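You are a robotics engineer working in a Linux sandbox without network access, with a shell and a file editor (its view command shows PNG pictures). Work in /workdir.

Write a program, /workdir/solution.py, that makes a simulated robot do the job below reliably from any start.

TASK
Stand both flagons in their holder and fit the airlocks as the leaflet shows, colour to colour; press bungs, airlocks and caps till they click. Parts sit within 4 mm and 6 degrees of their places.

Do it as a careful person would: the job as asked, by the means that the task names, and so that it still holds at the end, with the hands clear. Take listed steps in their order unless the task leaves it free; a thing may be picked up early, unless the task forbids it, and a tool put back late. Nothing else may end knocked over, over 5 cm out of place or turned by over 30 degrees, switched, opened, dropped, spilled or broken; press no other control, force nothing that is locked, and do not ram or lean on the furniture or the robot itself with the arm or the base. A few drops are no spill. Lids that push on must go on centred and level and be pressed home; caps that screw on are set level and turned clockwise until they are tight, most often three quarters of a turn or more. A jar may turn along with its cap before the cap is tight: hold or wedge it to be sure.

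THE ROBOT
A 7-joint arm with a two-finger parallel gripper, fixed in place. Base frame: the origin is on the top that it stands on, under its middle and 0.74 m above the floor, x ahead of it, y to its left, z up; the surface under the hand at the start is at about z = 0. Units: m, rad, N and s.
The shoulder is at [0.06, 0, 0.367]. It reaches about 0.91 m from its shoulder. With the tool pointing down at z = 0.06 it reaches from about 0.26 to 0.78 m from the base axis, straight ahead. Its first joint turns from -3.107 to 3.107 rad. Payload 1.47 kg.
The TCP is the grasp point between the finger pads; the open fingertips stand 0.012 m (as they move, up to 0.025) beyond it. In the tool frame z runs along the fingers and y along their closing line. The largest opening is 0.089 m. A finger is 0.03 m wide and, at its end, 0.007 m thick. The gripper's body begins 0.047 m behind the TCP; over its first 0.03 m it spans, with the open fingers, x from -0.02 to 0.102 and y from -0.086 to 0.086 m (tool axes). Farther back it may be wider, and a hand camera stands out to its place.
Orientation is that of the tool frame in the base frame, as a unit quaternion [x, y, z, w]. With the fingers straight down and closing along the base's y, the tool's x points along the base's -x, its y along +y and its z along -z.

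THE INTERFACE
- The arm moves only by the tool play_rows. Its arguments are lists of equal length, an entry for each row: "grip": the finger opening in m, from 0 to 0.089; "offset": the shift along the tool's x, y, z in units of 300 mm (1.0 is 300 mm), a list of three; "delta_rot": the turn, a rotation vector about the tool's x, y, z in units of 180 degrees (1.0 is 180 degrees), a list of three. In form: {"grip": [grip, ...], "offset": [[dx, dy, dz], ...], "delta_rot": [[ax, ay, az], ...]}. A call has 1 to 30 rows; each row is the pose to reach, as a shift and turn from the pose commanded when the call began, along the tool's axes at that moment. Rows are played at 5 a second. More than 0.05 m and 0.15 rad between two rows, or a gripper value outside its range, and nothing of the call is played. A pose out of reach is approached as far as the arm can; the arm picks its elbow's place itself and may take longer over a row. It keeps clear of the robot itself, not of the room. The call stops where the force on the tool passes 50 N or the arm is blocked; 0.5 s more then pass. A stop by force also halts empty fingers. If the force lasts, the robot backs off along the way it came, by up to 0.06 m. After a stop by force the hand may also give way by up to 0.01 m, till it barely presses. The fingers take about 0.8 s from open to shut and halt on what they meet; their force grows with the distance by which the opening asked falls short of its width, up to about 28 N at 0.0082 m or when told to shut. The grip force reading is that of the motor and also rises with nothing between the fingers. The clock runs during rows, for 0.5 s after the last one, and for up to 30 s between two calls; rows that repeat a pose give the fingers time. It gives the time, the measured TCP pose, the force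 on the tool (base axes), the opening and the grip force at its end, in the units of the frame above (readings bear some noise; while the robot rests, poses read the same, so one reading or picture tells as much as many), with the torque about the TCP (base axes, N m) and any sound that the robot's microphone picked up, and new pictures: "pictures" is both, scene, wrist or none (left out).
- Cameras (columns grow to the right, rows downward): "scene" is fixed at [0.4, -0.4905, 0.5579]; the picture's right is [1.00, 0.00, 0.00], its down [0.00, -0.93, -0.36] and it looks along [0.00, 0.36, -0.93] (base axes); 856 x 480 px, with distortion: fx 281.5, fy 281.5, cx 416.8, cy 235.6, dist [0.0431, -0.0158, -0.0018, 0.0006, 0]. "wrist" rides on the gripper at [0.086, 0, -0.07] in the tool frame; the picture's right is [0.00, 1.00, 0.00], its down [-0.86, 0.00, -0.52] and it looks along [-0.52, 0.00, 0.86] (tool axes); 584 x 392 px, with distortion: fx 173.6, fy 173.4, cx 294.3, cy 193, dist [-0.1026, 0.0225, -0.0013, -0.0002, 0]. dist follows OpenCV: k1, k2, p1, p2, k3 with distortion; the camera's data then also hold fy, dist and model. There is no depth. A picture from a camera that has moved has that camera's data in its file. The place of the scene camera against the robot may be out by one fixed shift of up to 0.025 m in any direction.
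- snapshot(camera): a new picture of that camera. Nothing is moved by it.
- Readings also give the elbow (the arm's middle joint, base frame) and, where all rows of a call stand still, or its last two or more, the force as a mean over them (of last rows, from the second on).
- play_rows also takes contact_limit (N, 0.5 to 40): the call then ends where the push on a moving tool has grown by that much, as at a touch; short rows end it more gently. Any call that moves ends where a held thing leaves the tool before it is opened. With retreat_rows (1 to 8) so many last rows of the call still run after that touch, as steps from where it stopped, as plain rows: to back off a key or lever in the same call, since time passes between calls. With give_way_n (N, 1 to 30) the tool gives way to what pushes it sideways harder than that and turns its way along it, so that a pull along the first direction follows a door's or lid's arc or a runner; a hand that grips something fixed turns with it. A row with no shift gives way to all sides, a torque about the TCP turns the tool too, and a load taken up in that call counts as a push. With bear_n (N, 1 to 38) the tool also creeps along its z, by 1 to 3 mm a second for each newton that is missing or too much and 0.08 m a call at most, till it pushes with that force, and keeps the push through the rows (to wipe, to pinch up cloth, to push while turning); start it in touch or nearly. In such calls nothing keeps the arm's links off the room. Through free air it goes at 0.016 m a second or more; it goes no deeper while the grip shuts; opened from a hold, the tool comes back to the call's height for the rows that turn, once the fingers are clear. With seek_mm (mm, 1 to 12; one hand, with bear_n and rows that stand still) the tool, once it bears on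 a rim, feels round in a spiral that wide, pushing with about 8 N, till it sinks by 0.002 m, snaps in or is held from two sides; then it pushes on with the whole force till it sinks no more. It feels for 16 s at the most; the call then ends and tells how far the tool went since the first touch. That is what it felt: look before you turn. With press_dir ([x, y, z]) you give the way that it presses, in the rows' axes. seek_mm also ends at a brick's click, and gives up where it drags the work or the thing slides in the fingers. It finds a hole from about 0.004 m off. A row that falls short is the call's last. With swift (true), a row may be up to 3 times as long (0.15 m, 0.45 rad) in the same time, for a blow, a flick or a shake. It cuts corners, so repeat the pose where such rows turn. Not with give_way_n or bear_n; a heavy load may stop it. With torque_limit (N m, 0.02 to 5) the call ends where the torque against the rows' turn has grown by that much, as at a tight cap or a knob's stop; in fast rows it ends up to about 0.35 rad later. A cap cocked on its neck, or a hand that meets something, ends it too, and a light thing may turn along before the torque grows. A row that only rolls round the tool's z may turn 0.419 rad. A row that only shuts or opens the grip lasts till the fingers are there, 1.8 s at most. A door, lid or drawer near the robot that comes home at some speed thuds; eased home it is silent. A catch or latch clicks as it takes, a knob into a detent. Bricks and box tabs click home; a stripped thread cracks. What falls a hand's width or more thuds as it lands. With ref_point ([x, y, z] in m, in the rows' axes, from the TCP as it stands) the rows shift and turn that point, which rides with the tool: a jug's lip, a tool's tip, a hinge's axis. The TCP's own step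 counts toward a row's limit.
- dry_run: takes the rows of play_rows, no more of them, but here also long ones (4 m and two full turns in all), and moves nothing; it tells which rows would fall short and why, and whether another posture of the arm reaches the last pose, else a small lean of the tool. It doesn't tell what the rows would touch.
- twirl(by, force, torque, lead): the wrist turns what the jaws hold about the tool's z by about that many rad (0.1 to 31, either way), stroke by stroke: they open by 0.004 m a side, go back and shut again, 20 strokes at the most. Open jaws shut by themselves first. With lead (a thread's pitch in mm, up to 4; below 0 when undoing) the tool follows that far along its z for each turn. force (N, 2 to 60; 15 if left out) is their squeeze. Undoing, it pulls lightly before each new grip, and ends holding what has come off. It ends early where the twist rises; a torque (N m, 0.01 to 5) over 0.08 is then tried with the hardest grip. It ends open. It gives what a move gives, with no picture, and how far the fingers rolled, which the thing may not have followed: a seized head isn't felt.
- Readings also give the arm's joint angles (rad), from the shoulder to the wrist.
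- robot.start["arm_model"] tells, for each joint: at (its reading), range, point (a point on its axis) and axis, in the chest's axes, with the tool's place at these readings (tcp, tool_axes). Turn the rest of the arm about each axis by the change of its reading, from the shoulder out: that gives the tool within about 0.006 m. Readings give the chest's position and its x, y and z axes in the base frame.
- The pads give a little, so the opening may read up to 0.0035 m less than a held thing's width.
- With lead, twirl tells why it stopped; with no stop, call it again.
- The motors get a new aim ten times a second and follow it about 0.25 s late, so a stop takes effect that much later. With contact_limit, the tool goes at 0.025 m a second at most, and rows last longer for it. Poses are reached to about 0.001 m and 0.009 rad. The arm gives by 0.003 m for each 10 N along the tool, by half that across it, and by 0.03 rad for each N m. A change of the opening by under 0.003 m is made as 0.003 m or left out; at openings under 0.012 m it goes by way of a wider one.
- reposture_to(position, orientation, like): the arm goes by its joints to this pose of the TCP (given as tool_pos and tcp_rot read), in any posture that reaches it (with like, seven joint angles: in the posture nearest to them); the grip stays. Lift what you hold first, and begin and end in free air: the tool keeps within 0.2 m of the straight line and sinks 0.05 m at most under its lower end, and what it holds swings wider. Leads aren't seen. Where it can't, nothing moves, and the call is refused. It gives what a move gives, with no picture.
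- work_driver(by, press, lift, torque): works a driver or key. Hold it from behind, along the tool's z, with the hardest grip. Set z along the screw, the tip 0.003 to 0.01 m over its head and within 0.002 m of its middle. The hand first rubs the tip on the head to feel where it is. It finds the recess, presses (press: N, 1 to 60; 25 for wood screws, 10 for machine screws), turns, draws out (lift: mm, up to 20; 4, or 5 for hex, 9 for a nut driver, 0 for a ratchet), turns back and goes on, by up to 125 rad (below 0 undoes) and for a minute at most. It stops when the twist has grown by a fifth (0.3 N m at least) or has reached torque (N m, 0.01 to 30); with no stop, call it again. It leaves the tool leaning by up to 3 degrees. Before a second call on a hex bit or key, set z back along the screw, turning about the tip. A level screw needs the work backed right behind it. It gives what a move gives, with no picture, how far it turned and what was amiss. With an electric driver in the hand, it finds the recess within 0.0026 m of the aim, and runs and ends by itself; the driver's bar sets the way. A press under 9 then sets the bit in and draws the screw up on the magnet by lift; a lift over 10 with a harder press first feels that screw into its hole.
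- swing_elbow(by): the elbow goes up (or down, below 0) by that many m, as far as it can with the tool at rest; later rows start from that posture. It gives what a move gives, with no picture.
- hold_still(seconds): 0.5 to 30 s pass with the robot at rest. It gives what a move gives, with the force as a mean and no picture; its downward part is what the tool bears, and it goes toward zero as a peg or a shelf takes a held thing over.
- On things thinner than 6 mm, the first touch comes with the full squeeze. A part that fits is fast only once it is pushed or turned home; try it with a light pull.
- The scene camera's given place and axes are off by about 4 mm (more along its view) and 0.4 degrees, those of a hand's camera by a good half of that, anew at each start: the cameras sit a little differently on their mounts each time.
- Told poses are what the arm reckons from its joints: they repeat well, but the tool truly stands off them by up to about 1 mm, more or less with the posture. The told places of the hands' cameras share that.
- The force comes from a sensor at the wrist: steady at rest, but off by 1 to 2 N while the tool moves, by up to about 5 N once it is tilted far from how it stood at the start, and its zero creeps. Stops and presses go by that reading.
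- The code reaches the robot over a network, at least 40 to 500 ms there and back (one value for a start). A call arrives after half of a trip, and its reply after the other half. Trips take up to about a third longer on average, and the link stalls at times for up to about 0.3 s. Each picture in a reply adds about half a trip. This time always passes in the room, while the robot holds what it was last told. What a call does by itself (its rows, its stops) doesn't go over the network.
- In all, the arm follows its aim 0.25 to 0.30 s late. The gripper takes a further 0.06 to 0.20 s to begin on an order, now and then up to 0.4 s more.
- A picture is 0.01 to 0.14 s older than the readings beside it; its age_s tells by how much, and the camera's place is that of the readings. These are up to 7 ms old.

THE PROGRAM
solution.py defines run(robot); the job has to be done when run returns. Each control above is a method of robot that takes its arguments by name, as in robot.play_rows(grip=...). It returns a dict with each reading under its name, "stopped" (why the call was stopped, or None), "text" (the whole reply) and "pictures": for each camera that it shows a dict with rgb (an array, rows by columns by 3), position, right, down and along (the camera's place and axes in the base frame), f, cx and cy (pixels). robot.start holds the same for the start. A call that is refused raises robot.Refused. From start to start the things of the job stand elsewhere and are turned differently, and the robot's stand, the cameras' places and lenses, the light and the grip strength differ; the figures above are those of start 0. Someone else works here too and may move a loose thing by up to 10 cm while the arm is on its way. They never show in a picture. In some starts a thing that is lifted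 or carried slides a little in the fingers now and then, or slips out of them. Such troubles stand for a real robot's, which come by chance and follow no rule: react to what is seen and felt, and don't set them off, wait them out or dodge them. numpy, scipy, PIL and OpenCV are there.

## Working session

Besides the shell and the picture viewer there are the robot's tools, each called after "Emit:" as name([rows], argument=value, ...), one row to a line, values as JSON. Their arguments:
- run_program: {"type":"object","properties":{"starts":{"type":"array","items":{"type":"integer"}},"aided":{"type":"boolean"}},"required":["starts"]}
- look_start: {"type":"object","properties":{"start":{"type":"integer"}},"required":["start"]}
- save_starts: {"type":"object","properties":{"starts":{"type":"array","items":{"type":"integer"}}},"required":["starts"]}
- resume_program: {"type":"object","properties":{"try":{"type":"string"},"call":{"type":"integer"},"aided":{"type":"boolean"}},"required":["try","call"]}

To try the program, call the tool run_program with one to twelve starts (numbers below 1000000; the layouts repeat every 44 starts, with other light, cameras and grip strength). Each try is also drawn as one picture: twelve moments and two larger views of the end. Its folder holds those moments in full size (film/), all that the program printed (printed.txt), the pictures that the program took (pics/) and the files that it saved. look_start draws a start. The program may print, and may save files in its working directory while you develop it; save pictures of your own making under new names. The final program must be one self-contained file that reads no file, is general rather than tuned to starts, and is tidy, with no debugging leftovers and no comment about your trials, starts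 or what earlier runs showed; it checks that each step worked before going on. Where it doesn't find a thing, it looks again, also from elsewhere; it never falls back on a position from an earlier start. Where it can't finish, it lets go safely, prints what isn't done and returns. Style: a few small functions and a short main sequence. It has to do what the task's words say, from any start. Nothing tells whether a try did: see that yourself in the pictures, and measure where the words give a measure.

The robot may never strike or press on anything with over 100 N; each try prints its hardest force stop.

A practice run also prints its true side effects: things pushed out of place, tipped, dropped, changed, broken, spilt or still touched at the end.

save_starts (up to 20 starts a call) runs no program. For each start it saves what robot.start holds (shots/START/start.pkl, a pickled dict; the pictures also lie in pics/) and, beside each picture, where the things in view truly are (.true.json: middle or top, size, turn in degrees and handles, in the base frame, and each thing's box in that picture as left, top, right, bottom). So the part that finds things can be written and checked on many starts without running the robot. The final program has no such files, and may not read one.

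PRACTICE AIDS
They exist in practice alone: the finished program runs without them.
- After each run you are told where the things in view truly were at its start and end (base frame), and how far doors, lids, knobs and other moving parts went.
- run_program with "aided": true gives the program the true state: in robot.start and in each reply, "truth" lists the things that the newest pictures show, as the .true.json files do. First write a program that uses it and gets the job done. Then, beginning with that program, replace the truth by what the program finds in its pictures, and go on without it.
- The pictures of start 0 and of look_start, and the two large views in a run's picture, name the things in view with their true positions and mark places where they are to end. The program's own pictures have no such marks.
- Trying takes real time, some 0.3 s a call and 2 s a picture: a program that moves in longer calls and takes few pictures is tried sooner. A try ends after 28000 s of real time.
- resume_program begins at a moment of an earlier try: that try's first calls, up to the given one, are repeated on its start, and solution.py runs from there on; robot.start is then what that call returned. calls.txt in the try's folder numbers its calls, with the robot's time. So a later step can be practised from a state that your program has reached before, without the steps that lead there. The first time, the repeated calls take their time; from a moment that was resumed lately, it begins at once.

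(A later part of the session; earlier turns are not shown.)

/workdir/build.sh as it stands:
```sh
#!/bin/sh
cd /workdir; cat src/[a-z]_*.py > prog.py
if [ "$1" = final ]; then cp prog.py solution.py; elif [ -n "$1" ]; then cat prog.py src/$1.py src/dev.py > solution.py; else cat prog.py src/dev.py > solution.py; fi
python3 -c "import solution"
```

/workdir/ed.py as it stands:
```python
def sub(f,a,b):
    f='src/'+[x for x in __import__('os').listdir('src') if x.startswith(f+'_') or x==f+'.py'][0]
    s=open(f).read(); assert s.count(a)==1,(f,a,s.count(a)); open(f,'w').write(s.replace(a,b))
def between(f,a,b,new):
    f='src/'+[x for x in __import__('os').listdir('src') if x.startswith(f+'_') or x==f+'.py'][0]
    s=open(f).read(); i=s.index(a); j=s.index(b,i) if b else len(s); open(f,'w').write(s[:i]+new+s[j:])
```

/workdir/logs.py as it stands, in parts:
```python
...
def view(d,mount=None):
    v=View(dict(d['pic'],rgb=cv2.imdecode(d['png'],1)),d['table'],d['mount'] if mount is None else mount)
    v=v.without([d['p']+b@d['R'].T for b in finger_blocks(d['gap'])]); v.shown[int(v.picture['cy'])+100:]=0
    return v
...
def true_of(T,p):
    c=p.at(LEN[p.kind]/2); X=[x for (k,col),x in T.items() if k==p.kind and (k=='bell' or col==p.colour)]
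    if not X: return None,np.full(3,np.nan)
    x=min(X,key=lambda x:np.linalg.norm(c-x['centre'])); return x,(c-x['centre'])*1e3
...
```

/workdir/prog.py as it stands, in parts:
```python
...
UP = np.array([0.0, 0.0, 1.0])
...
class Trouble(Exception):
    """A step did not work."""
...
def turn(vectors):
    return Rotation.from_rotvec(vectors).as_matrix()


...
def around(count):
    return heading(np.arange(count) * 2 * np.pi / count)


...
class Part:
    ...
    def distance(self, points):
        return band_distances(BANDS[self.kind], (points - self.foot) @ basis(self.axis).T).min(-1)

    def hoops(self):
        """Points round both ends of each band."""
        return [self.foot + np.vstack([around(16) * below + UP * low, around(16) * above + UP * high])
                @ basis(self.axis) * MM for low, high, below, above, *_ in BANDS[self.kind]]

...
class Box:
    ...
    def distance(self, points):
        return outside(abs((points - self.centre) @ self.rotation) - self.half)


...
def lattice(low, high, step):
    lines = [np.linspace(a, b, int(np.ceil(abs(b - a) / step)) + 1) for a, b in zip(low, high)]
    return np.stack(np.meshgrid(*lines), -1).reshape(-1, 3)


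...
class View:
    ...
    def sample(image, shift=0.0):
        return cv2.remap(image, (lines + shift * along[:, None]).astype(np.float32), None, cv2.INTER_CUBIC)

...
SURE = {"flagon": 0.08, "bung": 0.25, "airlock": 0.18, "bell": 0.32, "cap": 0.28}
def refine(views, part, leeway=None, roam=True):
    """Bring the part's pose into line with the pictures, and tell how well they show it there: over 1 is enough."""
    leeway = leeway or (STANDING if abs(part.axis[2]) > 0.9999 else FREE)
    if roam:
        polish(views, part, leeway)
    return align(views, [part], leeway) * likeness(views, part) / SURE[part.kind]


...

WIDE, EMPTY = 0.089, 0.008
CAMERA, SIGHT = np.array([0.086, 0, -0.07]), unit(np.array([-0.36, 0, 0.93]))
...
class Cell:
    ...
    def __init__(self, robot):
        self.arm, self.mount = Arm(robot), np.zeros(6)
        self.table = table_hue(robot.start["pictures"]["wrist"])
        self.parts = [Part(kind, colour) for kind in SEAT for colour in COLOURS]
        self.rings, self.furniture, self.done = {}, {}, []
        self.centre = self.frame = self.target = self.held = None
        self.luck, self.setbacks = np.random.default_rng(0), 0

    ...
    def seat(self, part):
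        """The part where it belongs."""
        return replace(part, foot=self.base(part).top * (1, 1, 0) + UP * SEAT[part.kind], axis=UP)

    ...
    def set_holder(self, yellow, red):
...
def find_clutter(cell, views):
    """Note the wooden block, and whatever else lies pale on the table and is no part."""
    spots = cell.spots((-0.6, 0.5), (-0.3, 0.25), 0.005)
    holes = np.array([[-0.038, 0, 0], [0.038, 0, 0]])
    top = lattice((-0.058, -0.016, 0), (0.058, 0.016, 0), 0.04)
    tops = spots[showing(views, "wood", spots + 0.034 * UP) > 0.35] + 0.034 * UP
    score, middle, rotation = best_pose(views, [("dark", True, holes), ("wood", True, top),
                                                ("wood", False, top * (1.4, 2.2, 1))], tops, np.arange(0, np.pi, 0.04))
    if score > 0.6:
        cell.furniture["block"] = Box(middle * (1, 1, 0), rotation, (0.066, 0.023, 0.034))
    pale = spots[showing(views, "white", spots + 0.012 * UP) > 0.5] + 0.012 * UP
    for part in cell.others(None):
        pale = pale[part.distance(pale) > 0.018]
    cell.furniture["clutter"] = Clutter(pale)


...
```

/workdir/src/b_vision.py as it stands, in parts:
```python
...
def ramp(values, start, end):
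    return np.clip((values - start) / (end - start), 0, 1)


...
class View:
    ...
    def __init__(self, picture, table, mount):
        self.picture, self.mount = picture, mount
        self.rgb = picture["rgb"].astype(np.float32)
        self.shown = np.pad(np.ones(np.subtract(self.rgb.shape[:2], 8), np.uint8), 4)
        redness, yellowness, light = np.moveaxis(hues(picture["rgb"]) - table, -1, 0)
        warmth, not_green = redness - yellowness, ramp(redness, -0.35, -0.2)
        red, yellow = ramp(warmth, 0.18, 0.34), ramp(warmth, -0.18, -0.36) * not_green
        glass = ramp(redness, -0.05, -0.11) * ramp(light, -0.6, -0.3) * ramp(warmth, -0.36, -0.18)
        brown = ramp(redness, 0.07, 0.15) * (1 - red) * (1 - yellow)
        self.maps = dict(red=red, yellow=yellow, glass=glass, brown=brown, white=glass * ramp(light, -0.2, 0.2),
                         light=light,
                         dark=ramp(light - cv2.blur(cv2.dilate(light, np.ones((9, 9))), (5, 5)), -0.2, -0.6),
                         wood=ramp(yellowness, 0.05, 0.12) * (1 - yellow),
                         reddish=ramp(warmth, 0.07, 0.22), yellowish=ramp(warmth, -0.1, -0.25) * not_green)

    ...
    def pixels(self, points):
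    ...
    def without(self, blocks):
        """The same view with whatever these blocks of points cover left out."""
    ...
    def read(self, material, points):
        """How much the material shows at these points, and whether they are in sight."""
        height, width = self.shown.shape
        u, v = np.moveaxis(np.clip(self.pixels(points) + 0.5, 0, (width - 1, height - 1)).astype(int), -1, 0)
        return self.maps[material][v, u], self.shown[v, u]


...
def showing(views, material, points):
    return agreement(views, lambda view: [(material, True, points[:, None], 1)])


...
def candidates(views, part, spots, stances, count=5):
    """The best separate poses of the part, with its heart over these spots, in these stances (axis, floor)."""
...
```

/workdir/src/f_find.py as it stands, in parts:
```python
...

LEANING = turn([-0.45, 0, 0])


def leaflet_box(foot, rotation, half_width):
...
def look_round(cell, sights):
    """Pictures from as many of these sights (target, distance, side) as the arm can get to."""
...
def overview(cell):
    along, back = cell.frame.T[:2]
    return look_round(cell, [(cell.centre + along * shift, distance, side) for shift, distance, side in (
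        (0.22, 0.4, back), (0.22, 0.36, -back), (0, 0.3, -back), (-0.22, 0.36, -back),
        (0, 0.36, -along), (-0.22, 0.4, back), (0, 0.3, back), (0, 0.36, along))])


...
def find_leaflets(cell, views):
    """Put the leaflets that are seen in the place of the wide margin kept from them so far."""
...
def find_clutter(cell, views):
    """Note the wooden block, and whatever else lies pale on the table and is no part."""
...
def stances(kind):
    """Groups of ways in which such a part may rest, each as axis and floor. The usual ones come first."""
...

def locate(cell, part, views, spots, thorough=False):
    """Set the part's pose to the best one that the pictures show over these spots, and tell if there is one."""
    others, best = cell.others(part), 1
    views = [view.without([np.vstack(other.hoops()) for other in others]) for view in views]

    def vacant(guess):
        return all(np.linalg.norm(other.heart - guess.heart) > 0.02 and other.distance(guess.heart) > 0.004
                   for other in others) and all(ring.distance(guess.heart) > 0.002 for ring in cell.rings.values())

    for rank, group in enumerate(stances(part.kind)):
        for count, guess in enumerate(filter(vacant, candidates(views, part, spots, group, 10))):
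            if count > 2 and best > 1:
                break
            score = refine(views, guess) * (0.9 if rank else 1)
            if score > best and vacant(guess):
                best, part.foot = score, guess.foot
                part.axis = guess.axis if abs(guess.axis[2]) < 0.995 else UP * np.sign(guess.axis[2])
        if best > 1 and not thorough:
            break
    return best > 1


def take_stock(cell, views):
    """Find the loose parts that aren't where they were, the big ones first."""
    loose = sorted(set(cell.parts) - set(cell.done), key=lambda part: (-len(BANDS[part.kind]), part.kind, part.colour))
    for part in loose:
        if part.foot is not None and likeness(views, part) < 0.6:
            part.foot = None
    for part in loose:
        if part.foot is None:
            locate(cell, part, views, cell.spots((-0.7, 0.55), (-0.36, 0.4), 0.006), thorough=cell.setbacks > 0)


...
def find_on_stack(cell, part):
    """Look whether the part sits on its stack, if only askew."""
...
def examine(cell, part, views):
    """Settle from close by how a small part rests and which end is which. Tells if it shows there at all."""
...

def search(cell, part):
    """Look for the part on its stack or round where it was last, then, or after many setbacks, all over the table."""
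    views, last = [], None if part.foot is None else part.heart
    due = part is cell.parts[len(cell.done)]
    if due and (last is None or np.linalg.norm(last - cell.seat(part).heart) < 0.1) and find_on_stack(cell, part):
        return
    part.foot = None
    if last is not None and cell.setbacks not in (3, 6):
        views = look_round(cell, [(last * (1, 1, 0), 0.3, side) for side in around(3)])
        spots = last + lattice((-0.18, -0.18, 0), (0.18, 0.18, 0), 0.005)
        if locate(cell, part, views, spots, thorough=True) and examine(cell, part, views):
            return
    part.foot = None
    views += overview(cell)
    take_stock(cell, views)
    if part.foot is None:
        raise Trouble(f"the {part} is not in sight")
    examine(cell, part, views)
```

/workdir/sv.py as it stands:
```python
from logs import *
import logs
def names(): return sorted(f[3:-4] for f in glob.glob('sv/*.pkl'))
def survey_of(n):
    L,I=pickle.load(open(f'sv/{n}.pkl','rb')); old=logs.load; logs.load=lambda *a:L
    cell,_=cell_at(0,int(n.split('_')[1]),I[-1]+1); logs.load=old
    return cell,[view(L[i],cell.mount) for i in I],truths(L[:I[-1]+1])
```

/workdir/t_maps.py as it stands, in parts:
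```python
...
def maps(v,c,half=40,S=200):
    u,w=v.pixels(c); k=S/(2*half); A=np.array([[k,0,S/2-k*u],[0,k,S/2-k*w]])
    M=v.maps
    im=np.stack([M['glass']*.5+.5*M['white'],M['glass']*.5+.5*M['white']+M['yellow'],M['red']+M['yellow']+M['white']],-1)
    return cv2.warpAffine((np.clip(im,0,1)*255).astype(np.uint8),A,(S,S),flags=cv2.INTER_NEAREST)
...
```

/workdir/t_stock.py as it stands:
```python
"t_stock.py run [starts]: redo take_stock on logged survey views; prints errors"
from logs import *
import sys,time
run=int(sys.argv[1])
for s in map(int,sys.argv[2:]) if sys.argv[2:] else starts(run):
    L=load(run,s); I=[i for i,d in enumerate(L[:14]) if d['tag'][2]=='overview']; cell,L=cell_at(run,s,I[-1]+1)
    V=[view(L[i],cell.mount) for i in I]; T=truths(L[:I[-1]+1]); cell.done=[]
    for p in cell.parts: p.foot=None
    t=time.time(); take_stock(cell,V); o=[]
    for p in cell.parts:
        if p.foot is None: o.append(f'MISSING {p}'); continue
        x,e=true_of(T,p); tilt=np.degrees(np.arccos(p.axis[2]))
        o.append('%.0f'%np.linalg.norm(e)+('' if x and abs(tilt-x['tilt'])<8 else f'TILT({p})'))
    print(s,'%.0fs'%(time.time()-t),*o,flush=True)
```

```bash
cd /workdir; f=runs/040_start580228/trace.txt; n=$(grep -n "!! pick the fingers did not" $f | head -1 | cut -d: -f1); sed -n "$((n-11)),$((n+75))p" $f | grep -v "reposture\|look_round" | cut -c1-135 | head -60;  f=runs/040_start946323/trace.txt; n=$(grep -n "!! pick the fingers did not" $f | head -1 | cut -d: -f1); echo; sed -n "$((n-11)),$((n+22))p" $f | grep -v "reposture\|look_round" | cut -c1-135
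```

```text
LOOK 46 close_in pick
refine red bell n1 3.1 foot [ 376.9 -686.2    0. ] tilt 0.0 err [-1.1  0.8  0. ] truetilt 0
refine red bell n1 3.1 foot [ 376.9 -686.2    0. ] tilt 0.0 err [-1.1  0.8  0. ] truetilt 0
  268 shift close_in p [ 375.3 -684.6   87.3] F [ 1.  -0.1  0. ] gap 43.7 
LOOK 47 close_in pick
refine red bell n1 3.2 foot [ 376.1 -686.4    0. ] tilt 0.0 err [-1.9  0.6  0. ] truetilt 0
refine red bell n1 3.2 foot [ 376.1 -686.4    0. ] tilt 0.0 err [-1.9  0.6  0. ] truetilt 0
  270 shift close_in p [ 375.3 -684.3   51.7] F [ 1.1 -0.2 -0.2] gap 43.7 
  271 stay grip p [ 375.7 -686.2   57.4] F [0.3 0.8 5.6] gap 0.0 
  272 stay grip p [ 375.6 -686.2   57.1] F [ 1.   0.  -0.2] gap 44.4 
!! pick the fingers did not close on the red bell
!! fit the fingers did not close on the red bell
  273 shift let_go p [ 375.5 -684.9  102. ] F [ 0.9 -0.1 -0.1] gap 44.4 
refine red bell n3 2.9 foot [ 398.8 -692.4   -0. ] tilt 0.0 err [-1.2  0.6 -0. ] truetilt 0
refine red bell n3 0.4 foot [ 253.3 -804.7   -0. ] tilt 0.0 err [-146.7 -111.7   -0. ] truetilt 0
refine red bell n3 0.3 foot [ 196.  -776.9   -0. ] tilt 0.0 err [-204.   -83.9   -0. ] truetilt 0
refine red bell n3 0.9 foot [ 397.  -680.3   14.1] tilt 93.6 err [-0.5 -3.  -2.9] truetilt 0
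refine red bell n3 0.8 foot [ 254.5 -809.8   12.1] tilt 99.1 err [-161.2 -118.4   -6.5] truetilt 0
refine red bell n3 1.0 foot [ 230.  -773.6   21.1] tilt 89.5 err [-154.   -80.6    5.2] truetilt 0
refine red bell n3 2.9 foot [ 398.8 -692.4   -0. ] tilt 0.0 err [-1.2  0.6 -0. ] truetilt 0
refine red bell n3 1.3 foot [ 398.7 -692.4   34. ] tilt 0.0 err [-1.3  0.6 34. ] truetilt 0
refine red bell n3 0.5 foot [ 220.6 -770.    12. ] tilt 0.0 err [-179.4  -77.    12. ] truetilt 0
refine red bell n3 2.1 foot [ 398.8 -692.4   30. ] tilt 180.0 err [-1.2  0.6 -2. ] truetilt 0
refine red bell n3 0.4 foot [ 236.  -773.7   42. ] tilt 180.0 err [-164.   -80.7   10. ] truetilt 0
refine red bell n3 1.0 foot [ 398.7 -692.4   64. ] tilt 180.0 err [-1.3  0.6 32. ] truetilt 0
refine red bell n6 2.2 foot [ 399.  -692.5   -0. ] tilt 0.0 err [-1.   0.5 -0. ] truetilt 0
refine red bell n6 2.2 foot [ 399.  -692.5   -0. ] tilt 0.0 err [-1.   0.5 -0. ] truetilt 0
refine red bell n6 1.1 foot [ 399.  -692.6   12. ] tilt 0.0 err [-1.   0.4 12. ] truetilt 0
refine red bell n6 1.6 foot [ 399.  -692.5   30. ] tilt 180.0 err [-1.   0.5 -2. ] truetilt 0
refine red bell n6 1.6 foot [ 399.  -692.5   30. ] tilt 180.0 err [-1.   0.5 -2. ] truetilt 0
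hollowness -0.01
hollowness 0.15
search red bell ok [ 399.  -692.5   -0. ] [0. 0. 1.] err [-1.   0.5 -0. ] truetilt 0
choose_grip red bell lean 30 flip -1 low 0.024 play 0.022 cost 0.7
choose_grip red bell lean 30 flip 1 low 0.024 play 0.022 cost 0.5
  291 stay grip p [ 371.3 -681.4  103.4] F [ 1.5 -0.1  0.4] gap 44.4 
LOOK 54 close_in pick
refine red bell n1 2.7 foot [ 398.6 -691.6   -0. ] tilt 0.0 err [-1.4  1.4 -0. ] truetilt 0
refine red bell n1 2.7 foot [ 398.6 -691.5   -0. ] tilt 0.0 err [-1.4  1.5 -0. ] truetilt 0
  295 shift close_in p [ 397.8 -687.6   88.1] F [ 1.1 -0.2 -0.5] gap 44.4 
LOOK 55 close_in pick
refine red bell n1 2.8 foot [ 398.5 -691.4   -0. ] tilt 0.0 err [-1.5  1.6 -0. ] truetilt 0
refine red bell n1 2.8 foot [ 398.5 -691.4   -0. ] tilt 0.0 err [-1.5  1.6 -0. ] truetilt 0
  297 shift close_in p [ 397.3 -687.4   52.7] F [ 1.2 -0.2 -0.6] gap 44.4 
  298 stay grip p [ 397.3 -687.3   52.5] F [ 1.2 -0.2 -0.4] gap 20.8 
  299 shift pick p [ 396.9 -686.8  102.2] F [ 1.1 -0.1 -0.7] gap 20.8 
pick red bell ok
LOOK 56 insert fit
sight_load [ 206.9 -346.9  248.4] [ 0.1 -0.  57.3] err [-0.1  0.1  0.4] truetilt 0
align red airlock 0.13 [ 208.  -347.1  140. ]
sight_mouth [ 206.8 -346.9  140. ] err [-1.2  1.1  0. ] truetilt 0
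  304 shift bring p [ 210.7 -345.1  274.7] F [ 0.4 -0.6 -0.8] gap 0.0 stopped in row 8: the held thing left the tool; the commanded pos
!! insert the red bell met something on its way in
!! fit the red bell met something on its way in
  305 shift let_go p [ 210.6 -344.6  325. ] F [ 0.5 -0.4 -1. ] gap 0.0  heard: thud
  306 stay grip p [ 210.6 -344.9  325. ] F [ 0.5 -0.6 -1.1] gap 4.0 
  307 stay grip p [ 210.6 -344.9  325. ] F [ 0.5 -0.6 -1. ] gap 13.9 
  308 shift release p [ 210.7 -345.2  375.3] F [ 0.4 -0.6 -0.9] gap 13.9 

LOOK 60 close_in pick
refine yellow cap n1 2.0 foot [322.2 717.9  -0. ] tilt 0.0 err [-0.8 -0.1 -0.5] truetilt 0
refine yellow cap n1 1.9 foot [322.3 717.9  -0. ] tilt 0.0 err [-0.7 -0.1 -0.5] truetilt 0
  328 shift close_in p [326.5 712.7  64.2] F [1.7 0.  0.8] gap 63.3 
LOOK 61 close_in pick
refine yellow cap n1 1.9 foot [322.5 717.9  -0. ] tilt 0.0 err [-0.5 -0.1 -0.5] truetilt 0
refine yellow cap n1 1.9 foot [322.5 717.9  -0. ] tilt 0.0 err [-0.5 -0.1 -0.5] truetilt 0
  330 shift close_in p [325.7 712.3  29.6] F [1.7 0.3 0.8] gap 63.3 
  331 stay grip p [325.7 712.3  29.7] F [1.9 0.3 0.8] gap 0.0 
  332 stay grip p [325.7 712.3  29.7] F [1.7 0.2 0.6] gap 62.8 
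!! pick the fingers did not close on the yellow cap
!! fit the fingers did not close on the yellow cap
  333 shift let_go p [325.7 712.3  79.2] F [ 1.7 -0.3  0.5] gap 62.8 
refine yellow cap n3 2.3 foot [230.2 714.7   0. ] tilt 0.0 err [-0.8 -0.3 -0.5] truetilt 0
refine yellow cap n3 2.3 foot [230.2 714.8  -0. ] tilt 0.0 err [-0.8 -0.2 -0.5] truetilt 0
refine yellow cap n3 0.0 foot [229.4 555.2  -0. ] tilt 0.0 err [  -1.6 -159.8   -0.5] truetilt 0
refine yellow cap n3 0.8 foot [241.4 717.8  26.7] tilt 119.4 err [ 5.6  2.7 18. ] truetilt 0
refine yellow cap n3 0.5 foot [253.3 720.8  57.1] tilt 104.4 err [17.4  3.7 49.8] truetilt 0
refine yellow cap n3 0.6 foot [221.7 707.9   8.1] tilt 89.4 err [-5.  -3.6  2.1] truetilt 0
refine yellow cap n3 2.3 foot [230.2 714.7   0. ] tilt 0.0 err [-0.8 -0.3 -0.5] truetilt 0
refine yellow cap n3 0.5 foot [240.7 717.   34. ] tilt 0.0 err [ 9.7  2.  33.5] truetilt 0
refine yellow cap n3 2.3 foot [230.2 714.8  -0. ] tilt 0.0 err [-0.8 -0.2 -0.5] truetilt 0
refine yellow cap n3 1.5 foot [230.2 714.7  11. ] tilt 180.0 err [-0.8 -0.3 -0.5] truetilt 0
refine yellow cap n3 0.4 foot [242.5 721.5  45. ] tilt 180.0 err [11.5  6.5 33.5] truetilt 0
refine yellow cap n3 1.5 foot [230.2 714.8  11. ] tilt 180.0 err [-0.8 -0.2 -0.5] truetilt 0
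```

```bash
cd /workdir; cat > e1.py <<'E'
from ed import *
sub('b','''        glass = ramp(redness, -0.05, -0.11) * ramp(light, -0.6, -0.3) * ramp(warmth, -0.36, -0.18)
''','''        pale = ramp(redness - 0.08 * ramp(light, 0, 1), -0.05, -0.11)
        glass = pale * ramp(light, -0.6, -0.3) * ramp(warmth, -0.36, -0.18)
''')
sub('e','''self.rings, self.furniture, self.done = {}, {}, []''','''self.rings, self.furniture, self.done, self.false_leads = {}, {}, [], []''')
sub('f','''LEANING = turn([-0.45, 0, 0])
''','''LEANING = turn([-0.45, 0, 0])
EVERYWHERE = (-0.7, 0.55), (-0.36, 0.4), 0.006
''')
sub('f','''cell.spots((-0.7, 0.55), (-0.36, 0.4), 0.006), thorough''','''cell.spots(*EVERYWHERE), thorough''')
between('f','def locate(','def take_stock(','''def locate(cell, part, views, spots, thorough=False, enough=1):
    """Set the part's pose to the best one that the pictures show over these spots, and tell if there is one."""
    others, best = cell.others(part), enough
    solids = [*cell.rings.values(), *(thing for name, thing in cell.furniture.items() if "leaflet" in name)]
    views = [view.without([np.vstack(other.hoops()) for other in others]) for view in views]

    def vacant(guess):
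        return all(np.linalg.norm(other.heart - guess.heart) > 0.02 and other.distance(guess.heart) > 0.004
                   for other in others) and all(solid.distance(guess.heart) > 0.002 for solid in solids)

    for rank, group in enumerate(stances(part.kind)):
        for count, guess in enumerate(filter(vacant, candidates(views, part, spots, group, 10))):
            if count > 2 and best > 1:
                break
            score = refine(views, guess) * (0.9 if rank else 1)
            if score > best and vacant(guess):
                best, part.foot = score, guess.foot
                part.axis = guess.axis if abs(guess.axis[2]) < 0.995 else UP * np.sign(guess.axis[2])
        if best > 1 and not thorough:
            break
    return best > enough


''')
s=open('src/f_find.py').read(); i=s.index('def search(')
open('src/f_find.py','w').write(s[:i]+'''def find_near(cell, part, place):
    """Look for the part round this place, and tell if it is there."""
    part.foot = None
    views = look_round(cell, [(place * (1, 1, 0), 0.3, side) for side in around(3)])
    spots = place + lattice((-0.18, -0.18, 0), (0.18, 0.18, 0), 0.005)
    if not (locate(cell, part, views, spots, thorough=True) and examine(cell, part, views)):
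        part.foot = None
    return part.foot is not None


def follow_lead(cell, part, views):
    """Go and look at whatever faintly resembles the part and has not been looked at yet."""
    spots = cell.spots(*EVERYWHERE)
    for place in cell.false_leads:
        spots = spots[np.linalg.norm(spots - place, axis=1) > 0.08]
    if locate(cell, part, views, spots, thorough=True, enough=0.4):
        cell.false_leads.append(part.heart)
        find_near(cell, part, part.heart)


def search(cell, part):
    """Look for the part on its stack or round where it was last, then, or after many setbacks, all over the table."""
    last, due = None if part.foot is None else part.heart, part is cell.parts[len(cell.done)]
    if due and (last is None or np.linalg.norm(last - cell.seat(part).heart) < 0.1) and find_on_stack(cell, part):
        return
    part.foot = None
    if last is not None and cell.setbacks not in (3, 6) and find_near(cell, part, last):
        return
    views = overview(cell)
    take_stock(cell, views)
    if part.foot is None:
        follow_lead(cell, part, views)
    else:
        examine(cell, part, views)
    if part.foot is None:
        raise Trouble(f"the {part} is not in sight")
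    find_clutter(cell, views)


''')
sub('f','for place in cell.false_leads','for place in cell.leads')
sub('f','cell.false_leads.append','cell.leads.append')
sub('e','self.false_leads','self.leads')
E
python3 e1.py; ./build.sh
cat > t13.py <<'E'
from sv import *
import sys,time
for n in names()[int(sys.argv[1])::2]:
    cell,V,T=survey_of(n); cell.done=[]; old=dict(cell.furniture); cell.set_holder(*cell.rings.values())
    for k in ('next leaflet','block','clutter'): cell.furniture.pop(k,None)
    for p in cell.parts: p.foot=None
    find_leaflets(cell,V); take_stock(cell,V); find_clutter(cell,V); o=[]
    for k in ('leaflet','next leaflet','block'):
        a,b=old.get(k),cell.furniture.get(k)
        if (a is None)!=(b is None) or a and np.linalg.norm(a.centre-b.centre)>.012: o.append(f'{k} {a and a.centre} -> {b and b.centre}')
    a,b=old['clutter'].tree.n,cell.furniture['clutter'].tree.n
    if b>a*1.3+10: o.append(f'clutter {a}->{b}')
    for p in cell.parts:
        if p.foot is None: o.append(f'MISSING {p}'); continue
        x,e=true_of(T,p); tilt=np.degrees(np.arccos(p.axis[2]))
        if not x or np.linalg.norm(e)>3.5 or abs(tilt-x['tilt'])>8: o.append(f"{p} {e} tilt {tilt:.0f}/{x and x['tilt']}")
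    print(n,*o,flush=True)
E
export OMP_NUM_THREADS=1; (timeout 1700 python3 t13.py 0 > v/r0.txt 2>&1 & timeout 1700 python3 t13.py 1 > v/r1.txt 2>&1; wait); cat v/r0.txt v/r1.txt | wc -l; cat v/r0.txt v/r1.txt | grep ' '
```

```text
Still running in the background as job /tmp/bash_jobs.1000/8f0b164eaaff (pid 9920).
```

```bash
cd /workdir; cat /tmp/bash_jobs.1000/8f0b164eaaff/stdout | cut -c1-200; cat /tmp/bash_jobs.1000/8f0b164eaaff/stderr | tail; grep -n "def find_near\|def follow_lead\|self.leads\|pale = ramp" src/*.py
```

```text
67
40_3298 clutter 1334->2192
37_130 clutter 4034->6405
40_92461 leaflet [ 0.461 -0.52   0.068] -> [ 0.471 -0.577  0.068] next leaflet None -> [ 1.136 -0.567  0.068] clutter 169->728
src/b_vision.py:28:        pale = ramp(redness - 0.08 * ramp(light, 0, 1), -0.05, -0.11)
src/e_cell.py:18:        self.rings, self.furniture, self.done, self.leads = {}, {}, [], []
src/f_find.py:187:def find_near(cell, part, place):
src/f_find.py:197:def follow_lead(cell, part, views):
```

```bash
cd /workdir; cat > t14.py <<'E'
from sv import *
import sys
ims=[]
for n in sys.argv[1:]:
    cell,V,T=survey_of(n); old=cell.furniture['clutter'].tree.data.copy(); find_clutter(cell,V); new=cell.furniture['clutter'].tree.data
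    for v in (V[2],V[6]):
        im=v.picture['rgb'][:,:,::-1].copy()
        for P,c in ((new,(255,0,255)),(old,(255,255,0))):
            for x,y in v.pixels(np.c_[P,np.full(len(P),.012)]):
                if 0<=x<im.shape[1] and 0<=y<im.shape[0]: im[int(y),int(x)]=c
        ims.append(im[:300])
cv2.imwrite('v/a.jpg',np.vstack([np.hstack(ims[i:i+2]) for i in range(0,len(ims),2)]))
E
timeout 300 python3 t14.py 37_130 40_3298
```

```text
(no output)
```

View /workdir/v/a.jpg

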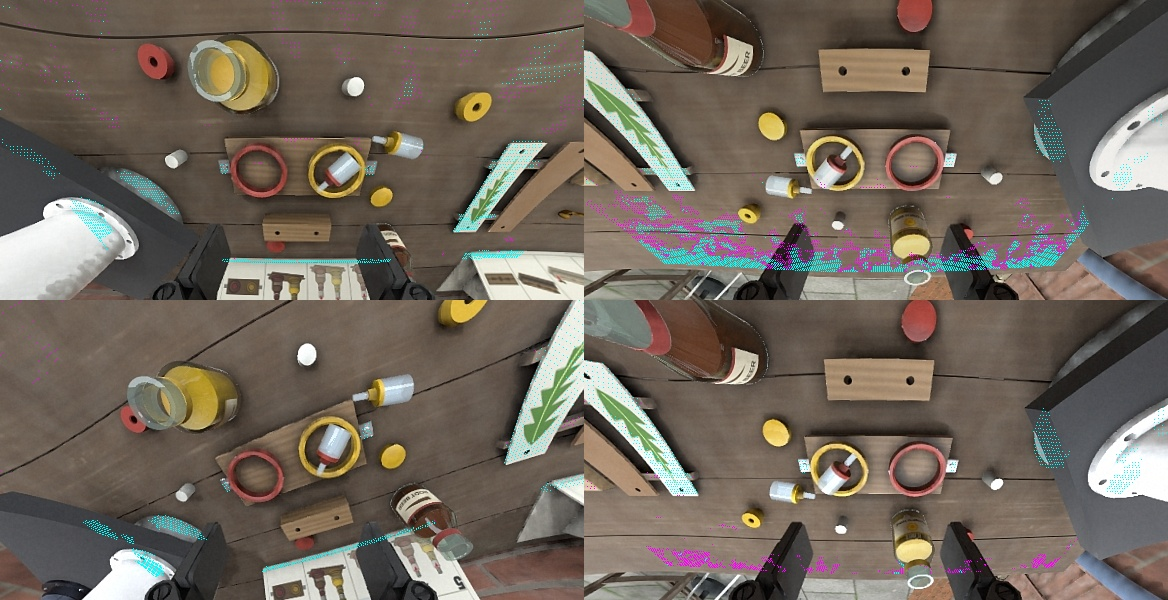

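```bash
cd /workdir; cat > t15.py <<'E'
from sv import *
R=[]
for n in names():
    cell,V,T=survey_of(n); spots=cell.spots((-0.6,0.5),(-0.3,0.25),0.005); P=spots+.012*UP; loc=(spots-cell.centre)@cell.frame
    free=np.min([p.distance(P) for p in cell.parts if p.foot is not None],0)>.018
    front=free&(loc[:,1]<-.07)&(loc[:,0]>-.33)&(np.linalg.norm(spots,axis=1)>.24)
    B=[x for (k,c),x in T.items() if k=='blotter']
    blot=np.linalg.norm((spots-B[0]['centre'])[:,:2],axis=1)<.07 if B else np.zeros(len(spots),bool)
    for v in V: v.maps['bright']=v.maps['white']*ramp(v.maps['light'],.25,.5); v.maps['bright2']=v.maps['white']*ramp(v.maps['light'],.35,.6)
    w=showing(V,'white',P)
    R.append((n,[((m&front).sum(),(m&blot).sum()) for m in (w>.5,w>.75,showing(V,'bright',P)>.5,showing(V,'bright2',P)>.5)]))
for k in range(4):
    print('phantom',[(n,int(r[k][0])) for n,r in sorted(R,key=lambda e:-e[1][k][0])[:6]],'blotter',np.percentile([r[k][1] for n,r in R if r[0][1]],[0,10,50]))
E
timeout 550 python3 t15.py
```

```text
phantom [('37_130', 3030), ('40_3298', 419), ('31_82', 158), ('37_84', 57), ('31_69', 50), ('40_407069', 34)] blotter [169.  205.6 228. ]
phantom [('37_130', 899), ('37_84', 47), ('31_82', 44), ('40_3298', 11), ('31_69', 6), ('40_407069', 6)] blotter [ 43.  114.8 169. ]
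phantom [('31_82', 124), ('31_69', 13), ('40_407069', 9), ('27_25', 7), ('37_84', 5), ('30_5', 3)] blotter [105. 164. 211.]
phantom [('31_82', 62), ('31_69', 9), ('27_25', 7), ('40_407069', 7), ('28_29', 2), ('28_41', 2)] blotter [ 32.  121.2 189. ]
```

```bash
cd /workdir; cat > e1.py <<'E'
from ed import *
sub('b','''                         light=light,
''','''                         bright=glass * ramp(light, 0.25, 0.5), light=light,
''')
sub('f','''    pale = spots[showing(views, "white", spots + 0.012 * UP) > 0.5]''','''    pale = spots[showing(views, "bright", spots + 0.012 * UP) > 0.5]''')
E
python3 e1.py; ./build.sh; sed -i 's/((new,(255,0,255)),(old,(255,255,0)))/((old,(255,255,0)),(new,(255,0,255)))/' t14.py; timeout 300 python3 t14.py 31_82 37_130
```

```text
(no output)
```

View /workdir/v/a.jpg

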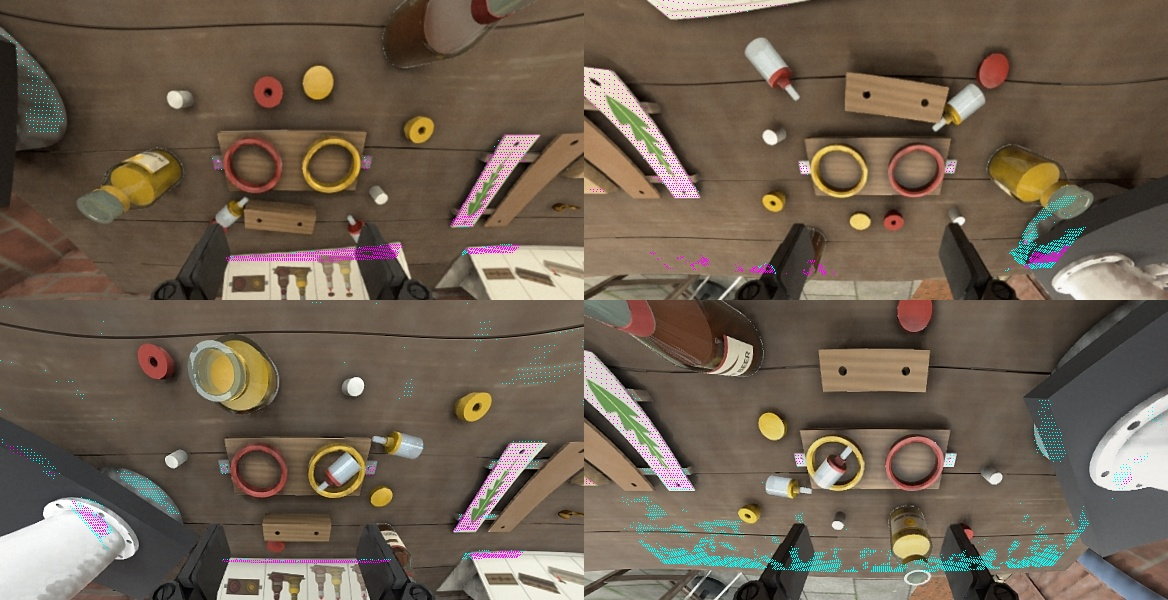

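```bash
cd /workdir; cat > src/exp4.py <<'E'

SURE["bell"] = 0.6
E
./build.sh exp4
```

```text
(no output)
```

Emit:
run_program(starts=[92461,130,11], aided=true)

```text
start 92461: the program ran to its end; ended at 940 s after 385 calls; force stops 0; side effects: none; picture: runs/041_start92461/film.png
truly, at the start (base frame, m): flower brew flagon middle [0.246, -0.266, 0.068], turned -154.0 degrees; airlock bell middle [0.639, -0.271, 0.016], turned 75.0 degrees; root brew flagon middle [0.729, -0.37, 0.068], turned 36.0 degrees; airlock bell middle [0.392, -0.049, 0.016], turned -137.0 degrees; yellow bung middle [0.461, -0.429, 0.014], turned -18.0 degrees; yellow airlock middle [0.37, -0.087, 0.017], turned -72.0 degrees; yellow airlock cap middle [0.657, -0.151, 0.006], turned 71.0 degrees; red bung middle [0.145, -0.23, 0.014], turned 66.0 degrees; red airlock middle [0.732, -0.137, 0.017], turned -75.0 degrees; red airlock cap middle [0.327, -0.422, 0.006], turned -161.0 degrees; airlock block middle [0.46, -0.367, 0.017], turned -180.0 degrees
truly, at the end (base frame, m): flower brew flagon middle [0.246, -0.266, 0.068], turned -154.0 degrees; airlock bell middle [0.639, -0.271, 0.016], turned 75.0 degrees; root brew flagon middle [0.729, -0.37, 0.068], turned 36.0 degrees; airlock bell middle [0.392, -0.049, 0.016], turned -137.0 degrees; yellow bung middle [0.461, -0.429, 0.014], turned -18.0 degrees; yellow airlock middle [0.18, -0.401, 0.017], turned -63.0 degrees; yellow airlock cap middle [0.657, -0.151, 0.006], turned 71.0 degrees; red bung middle [0.145, -0.23, 0.014], turned 66.0 degrees; red airlock middle [0.732, -0.137, 0.017], turned -75.0 degrees; red airlock cap middle [0.327, -0.422, 0.006], turned -161.0 degrees;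 airlock block middle [0.46, -0.367, 0.017], turned -180.0 degrees; airlock leaflet middle [0.472, -0.582, 0.133], turned 180.0 degrees
Setback: the yellow bell is not in sight.
Setback: the yellow bell is not in sight.
Setback: the yellow bell is not in sight.
Setback: the yellow bell is not in sight.
Setback: the yellow bell is not in sight.
Setback: the yellow bell is not in sight.
Setback: the yellow bell is not in sight.
Setback: the arm cannot look round.
Stopped after too many setbacks. Not done: yellow flagon, red flagon, yellow bung, red bung, yellow airlock, red airlock, yellow bell, red bell, yellow cap, red cap

start 130: the program ran to its end; ended at 1155 s after 429 calls; force stops 0; side effects: none; picture: runs/041_start130/film.png
truly, at the start (base frame, m): flower brew flagon middle [0.378, -0.043, 0.068], turned -41.0 degrees; airlock bell middle [0.468, -0.143, 0.016], turned 129.0 degrees; root brew flagon middle [0.346, -0.423, 0.068], turned 155.0 degrees; airlock bell middle [0.202, -0.02, 0.016], turned 105.0 degrees; yellow bung middle [0.585, -0.282, 0.014], turned -161.0 degrees; yellow airlock middle [0.471, -0.251, 0.017], turned 125.0 degrees; yellow airlock cap middle [0.403, -0.332, 0.006], turned 55.0 degrees; red bung middle [0.309, 0.062, 0.014], turned 35.0 degrees; red airlock middle [0.372, -0.222, 0.033], turned 93.0 degrees; red airlock cap middle [0.162, -0.279, 0.006], turned 41.0 degrees; airlock leaflet middle [0.109, -0.438, 0.133], turned 135.0 degrees; airlock block middle [0.242, -0.267, 0.017], turned 135.0 degrees
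truly, at the end (base frame, m): yellow bung middle [0.585, -0.282, 0.014], turned -161.0 degrees; red airlock middle [0.57, -0.167, 0.017], turned -60.0 degrees; red airlock cap middle [0.162, -0.279, 0.006], turned 41.0 degrees; leaf press leaflet middle [0.572, -0.885, 0.133], turned 135.0 degrees; leaf blotter middle [0.569, -0.48, 0.016], turned -135.0 degrees; short slatted rest middle [0.6, -0.511, 0.007], turned 135.0 degrees; corrugated card middle [0.63, -0.541, 0.016], turned -135.0 degrees; wing nut middle [0.681, -0.67, 0.009], turned 150.0 degrees; airlock leaflet middle [0.109, -0.438, 0.133], turned 135.0 degrees
Setback: the yellow bell is not in sight.
Setback: the arm cannot look round.
Setback: the yellow bell is not in sight.
Setback: the yellow bell is not in sight.
Setback: the yellow bell is not in sight.
Setback: the yellow bell is not in sight.
Setback: the yellow bell is not in sight.
Setback: the yellow bell is not in sight.
Stopped after too many setbacks. Not done: yellow flagon, red flagon, yellow bung, red bung, yellow airlock, red airlock, yellow bell, red bell, yellow cap, red cap

start 11: the program ran to its end; ended at 869 s after 438 calls; force stops 0; side effects: none; picture: runs/041_start11/film.png
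truly, at the start (base frame, m): flower brew flagon middle [0.119, -0.267, 0.068], turned 58.0 degrees; airlock bell middle [0.397, -0.596, 0.016], turned 109.0 degrees; root brew flagon middle [0.104, -0.673, 0.068], turned 98.0 degrees; airlock bell middle [0.399, -0.23, 0.016], turned -122.0 degrees; yellow bung middle [0.329, -0.553, 0.014], turned -123.0 degrees; yellow airlock middle [0.03, -0.515, 0.016], turned 40.0 degrees; yellow airlock cap middle [0.018, -0.563, 0.006], turned -149.0 degrees; red bung middle [0.464, -0.396, 0.014], turned -120.0 degrees; red airlock middle [0.271, -0.257, 0.017], turned 36.0 degrees; red airlock cap middle [0.351, -0.412, 0.006], turned 6.0 degrees
truly, at the end (base frame, m): flower brew flagon middle [0.208, -0.521, 0.08], turned -1.0 degrees; airlock bell middle [0.208, -0.522, 0.196], turned 60.0 degrees; root brew flagon middle [0.208, -0.399, 0.08], turned 53.0 degrees; yellow bung middle [0.208, -0.521, 0.147], turned -150.0 degrees; yellow airlock middle [0.208, -0.521, 0.177], turned -17.0 degrees; yellow airlock cap middle [0.208, -0.521, 0.212], turned -119.0 degrees; red bung middle [0.208, -0.399, 0.147], turned -173.0 degrees; red airlock middle [0.208, -0.399, 0.177], turned 46.0 degrees; red airlock cap middle [0.208, -0.399, 0.212], turned -8.0 degrees; airlock block middle [0.083, -0.46, 0.017], turned 90.0 degrees; airlock leaflet middle [-0.134, -0.451, 0.133], turned 90.0 degrees
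Both flagons stand in the holder with their airlocks fitted.
```

```bash
cd /workdir; ./build.sh; for s in 92461 130; do echo == $s; grep "bell\|!! search\|cannot" runs/041_start$s/trace.txt | grep -v "choose_grip" | awk '!/refine/ || $5>0.6' | cut -c1-105 | head -28; done
```

```text
== 92461
refine red bell n8 1.1 foot [393.1 -48.4  -0. ] tilt 0.0 err [ 1.1  0.6 -0. ] truetilt 0
refine yellow bell n3 0.9 foot [ 639.7 -270.3    0. ] tilt 0.0 err [0.7 0.7 0. ] truetilt 0
refine yellow bell n3 0.9 foot [ 639.7 -270.3    0. ] tilt 0.0 err [0.7 0.7 0. ] truetilt 0
refine yellow bell n3 0.7 foot [ 639.7 -270.3   30. ] tilt 180.0 err [ 0.7  0.7 -2. ] truetilt 0
!! search the yellow bell is not in sight
!! search the yellow bell is not in sight
!! search the yellow bell is not in sight
!! search the yellow bell is not in sight
!! search the yellow bell is not in sight
!! search the yellow bell is not in sight
!! search the yellow bell is not in sight
!! search the arm cannot look round
== 130
refine red bell n8 1.1 foot [201.6 -19.8   0. ] tilt 0.0 err [-0.4  0.2  0. ] truetilt 0
refine yellow bell n3 1.1 foot [ 467.9 -142.6    0. ] tilt 0.0 err [-0.1  0.4  0. ] truetilt 0
refine yellow bell n3 1.1 foot [ 467.9 -142.6    0. ] tilt 0.0 err [-0.1  0.4  0. ] truetilt 0
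refine yellow bell n3 0.9 foot [ 467.9 -142.5   30. ] tilt 180.0 err [-0.1  0.5 -2. ] truetilt 0
!! search the yellow bell is not in sight
!! search the arm cannot look round
refine yellow bell n3 0.8 foot [ 510.3 -561.7   14.1] tilt 86.0 err [  53.8 -407.6   -0.8] truetilt 0
!! search the yellow bell is not in sight
!! search the yellow bell is not in sight
!! search the yellow bell is not in sight
!! search the yellow bell is not in sight
!! search the yellow bell is not in sight
!! search the yellow bell is not in sight
```

```bash
cd /workdir; cat > e1.py <<'E'
from ed import *
sub('f','for place in cell.leads:','for place in cell.leads[-3:]:')
sub('f','and has not been looked at yet."""','and has not been looked at lately."""')
E
python3 e1.py; ./build.sh; for s in 92461 130; do f=runs/041_start$s/trace.txt; n=$(grep -n "cannot look round" $f | head -1 | cut -d: -f1); sed -n "$((n-4)),$((n+3))p" $f | cut -c1-110; echo; done; python3 -c "
import random; s=random.sample(range(1000,1000000),10); print(s,[x%44 for x in s])"
```

```text
LOOK 122 look_at look_round
  382 reposture travel p [ 439.8 -253.2  239.9] F [ 0.  -0.2 -0.1] gap 28.2  [-0.53, 0.07, -0.05, 2.23, 0.0, 0
  383 reposture travel p [ 417.2 -241.9  265.7] F [ 0.1 -0.1 -0.1] gap 28.2  [-0.52, -0.05, -0.07, 2.28, 0.0, 
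LOOK 123 look_at look_round
!! search the arm cannot look round
  385 shift let_go p [ 417.4 -241.4  316.1] F [-0.1  0.  -0.1] gap 28.2 
real 1076 cpu 277

refine red flagon n8 1.6 foot [1046.8 -353.    48.4] tilt 93.2 err [635.3  85.8 -23.5] truetilt 0
refine red flagon n8 2.5 foot [ 345.6 -422.7   -0. ] tilt 0.0 err [-0.4  0.3 -0.5] truetilt 0
refine red flagon n8 2.5 foot [ 345.6 -422.7   -0. ] tilt 0.0 err [-0.4  0.3 -0.5] truetilt 0
refine red flagon n8 2.5 foot [ 345.6 -422.7   -0. ] tilt 0.0 err [-0.4  0.3 -0.5] truetilt 0
!! search the arm cannot look round
  135 shift let_go p [ 287.  -178.7  316.2] F [ 0.5 -0.3 -0.3] gap 47.6 
  136 reposture travel p [ 391.1 -195.7  317.9] F [ 0.8 -0.3 -0.6] gap 47.6  [-0.52, -0.27, -0.01, 2.35, -0.0,
  137 reposture travel p [ 503.2 -187.8  281.7] F [ 0.1 -0.1 -0.6] gap 47.6  [-0.4, 0.09, -0.0, 2.08, 0.0, 0.9

[246057, 935687, 231063, 626994, 652450, 65638, 879523, 286602, 659085, 79156] [9, 27, 19, 38, 18, 34, 7, 30, 9, 0]
```

```bash
cd /workdir; cat > e1.py <<'E'
from ed import *
sub('f','''    others, best = cell.others(part), enough
''','''    others, best, spots = cell.others(part), enough, spots[np.linalg.norm(spots, axis=1) < REACH]
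''')
sub('d','WIDE, EMPTY = 0.089, 0.008','WIDE, EMPTY, REACH = 0.089, 0.008, 0.98')
E
python3 e1.py; ./build.sh; timeout 300 python3 t_stock.py 40 92461 407069
```

```text
92461 31s 1 2 1 1 1 2 1 1 1 1
407069 27s 1 2 1 1 1 1 0 1 1 1
```

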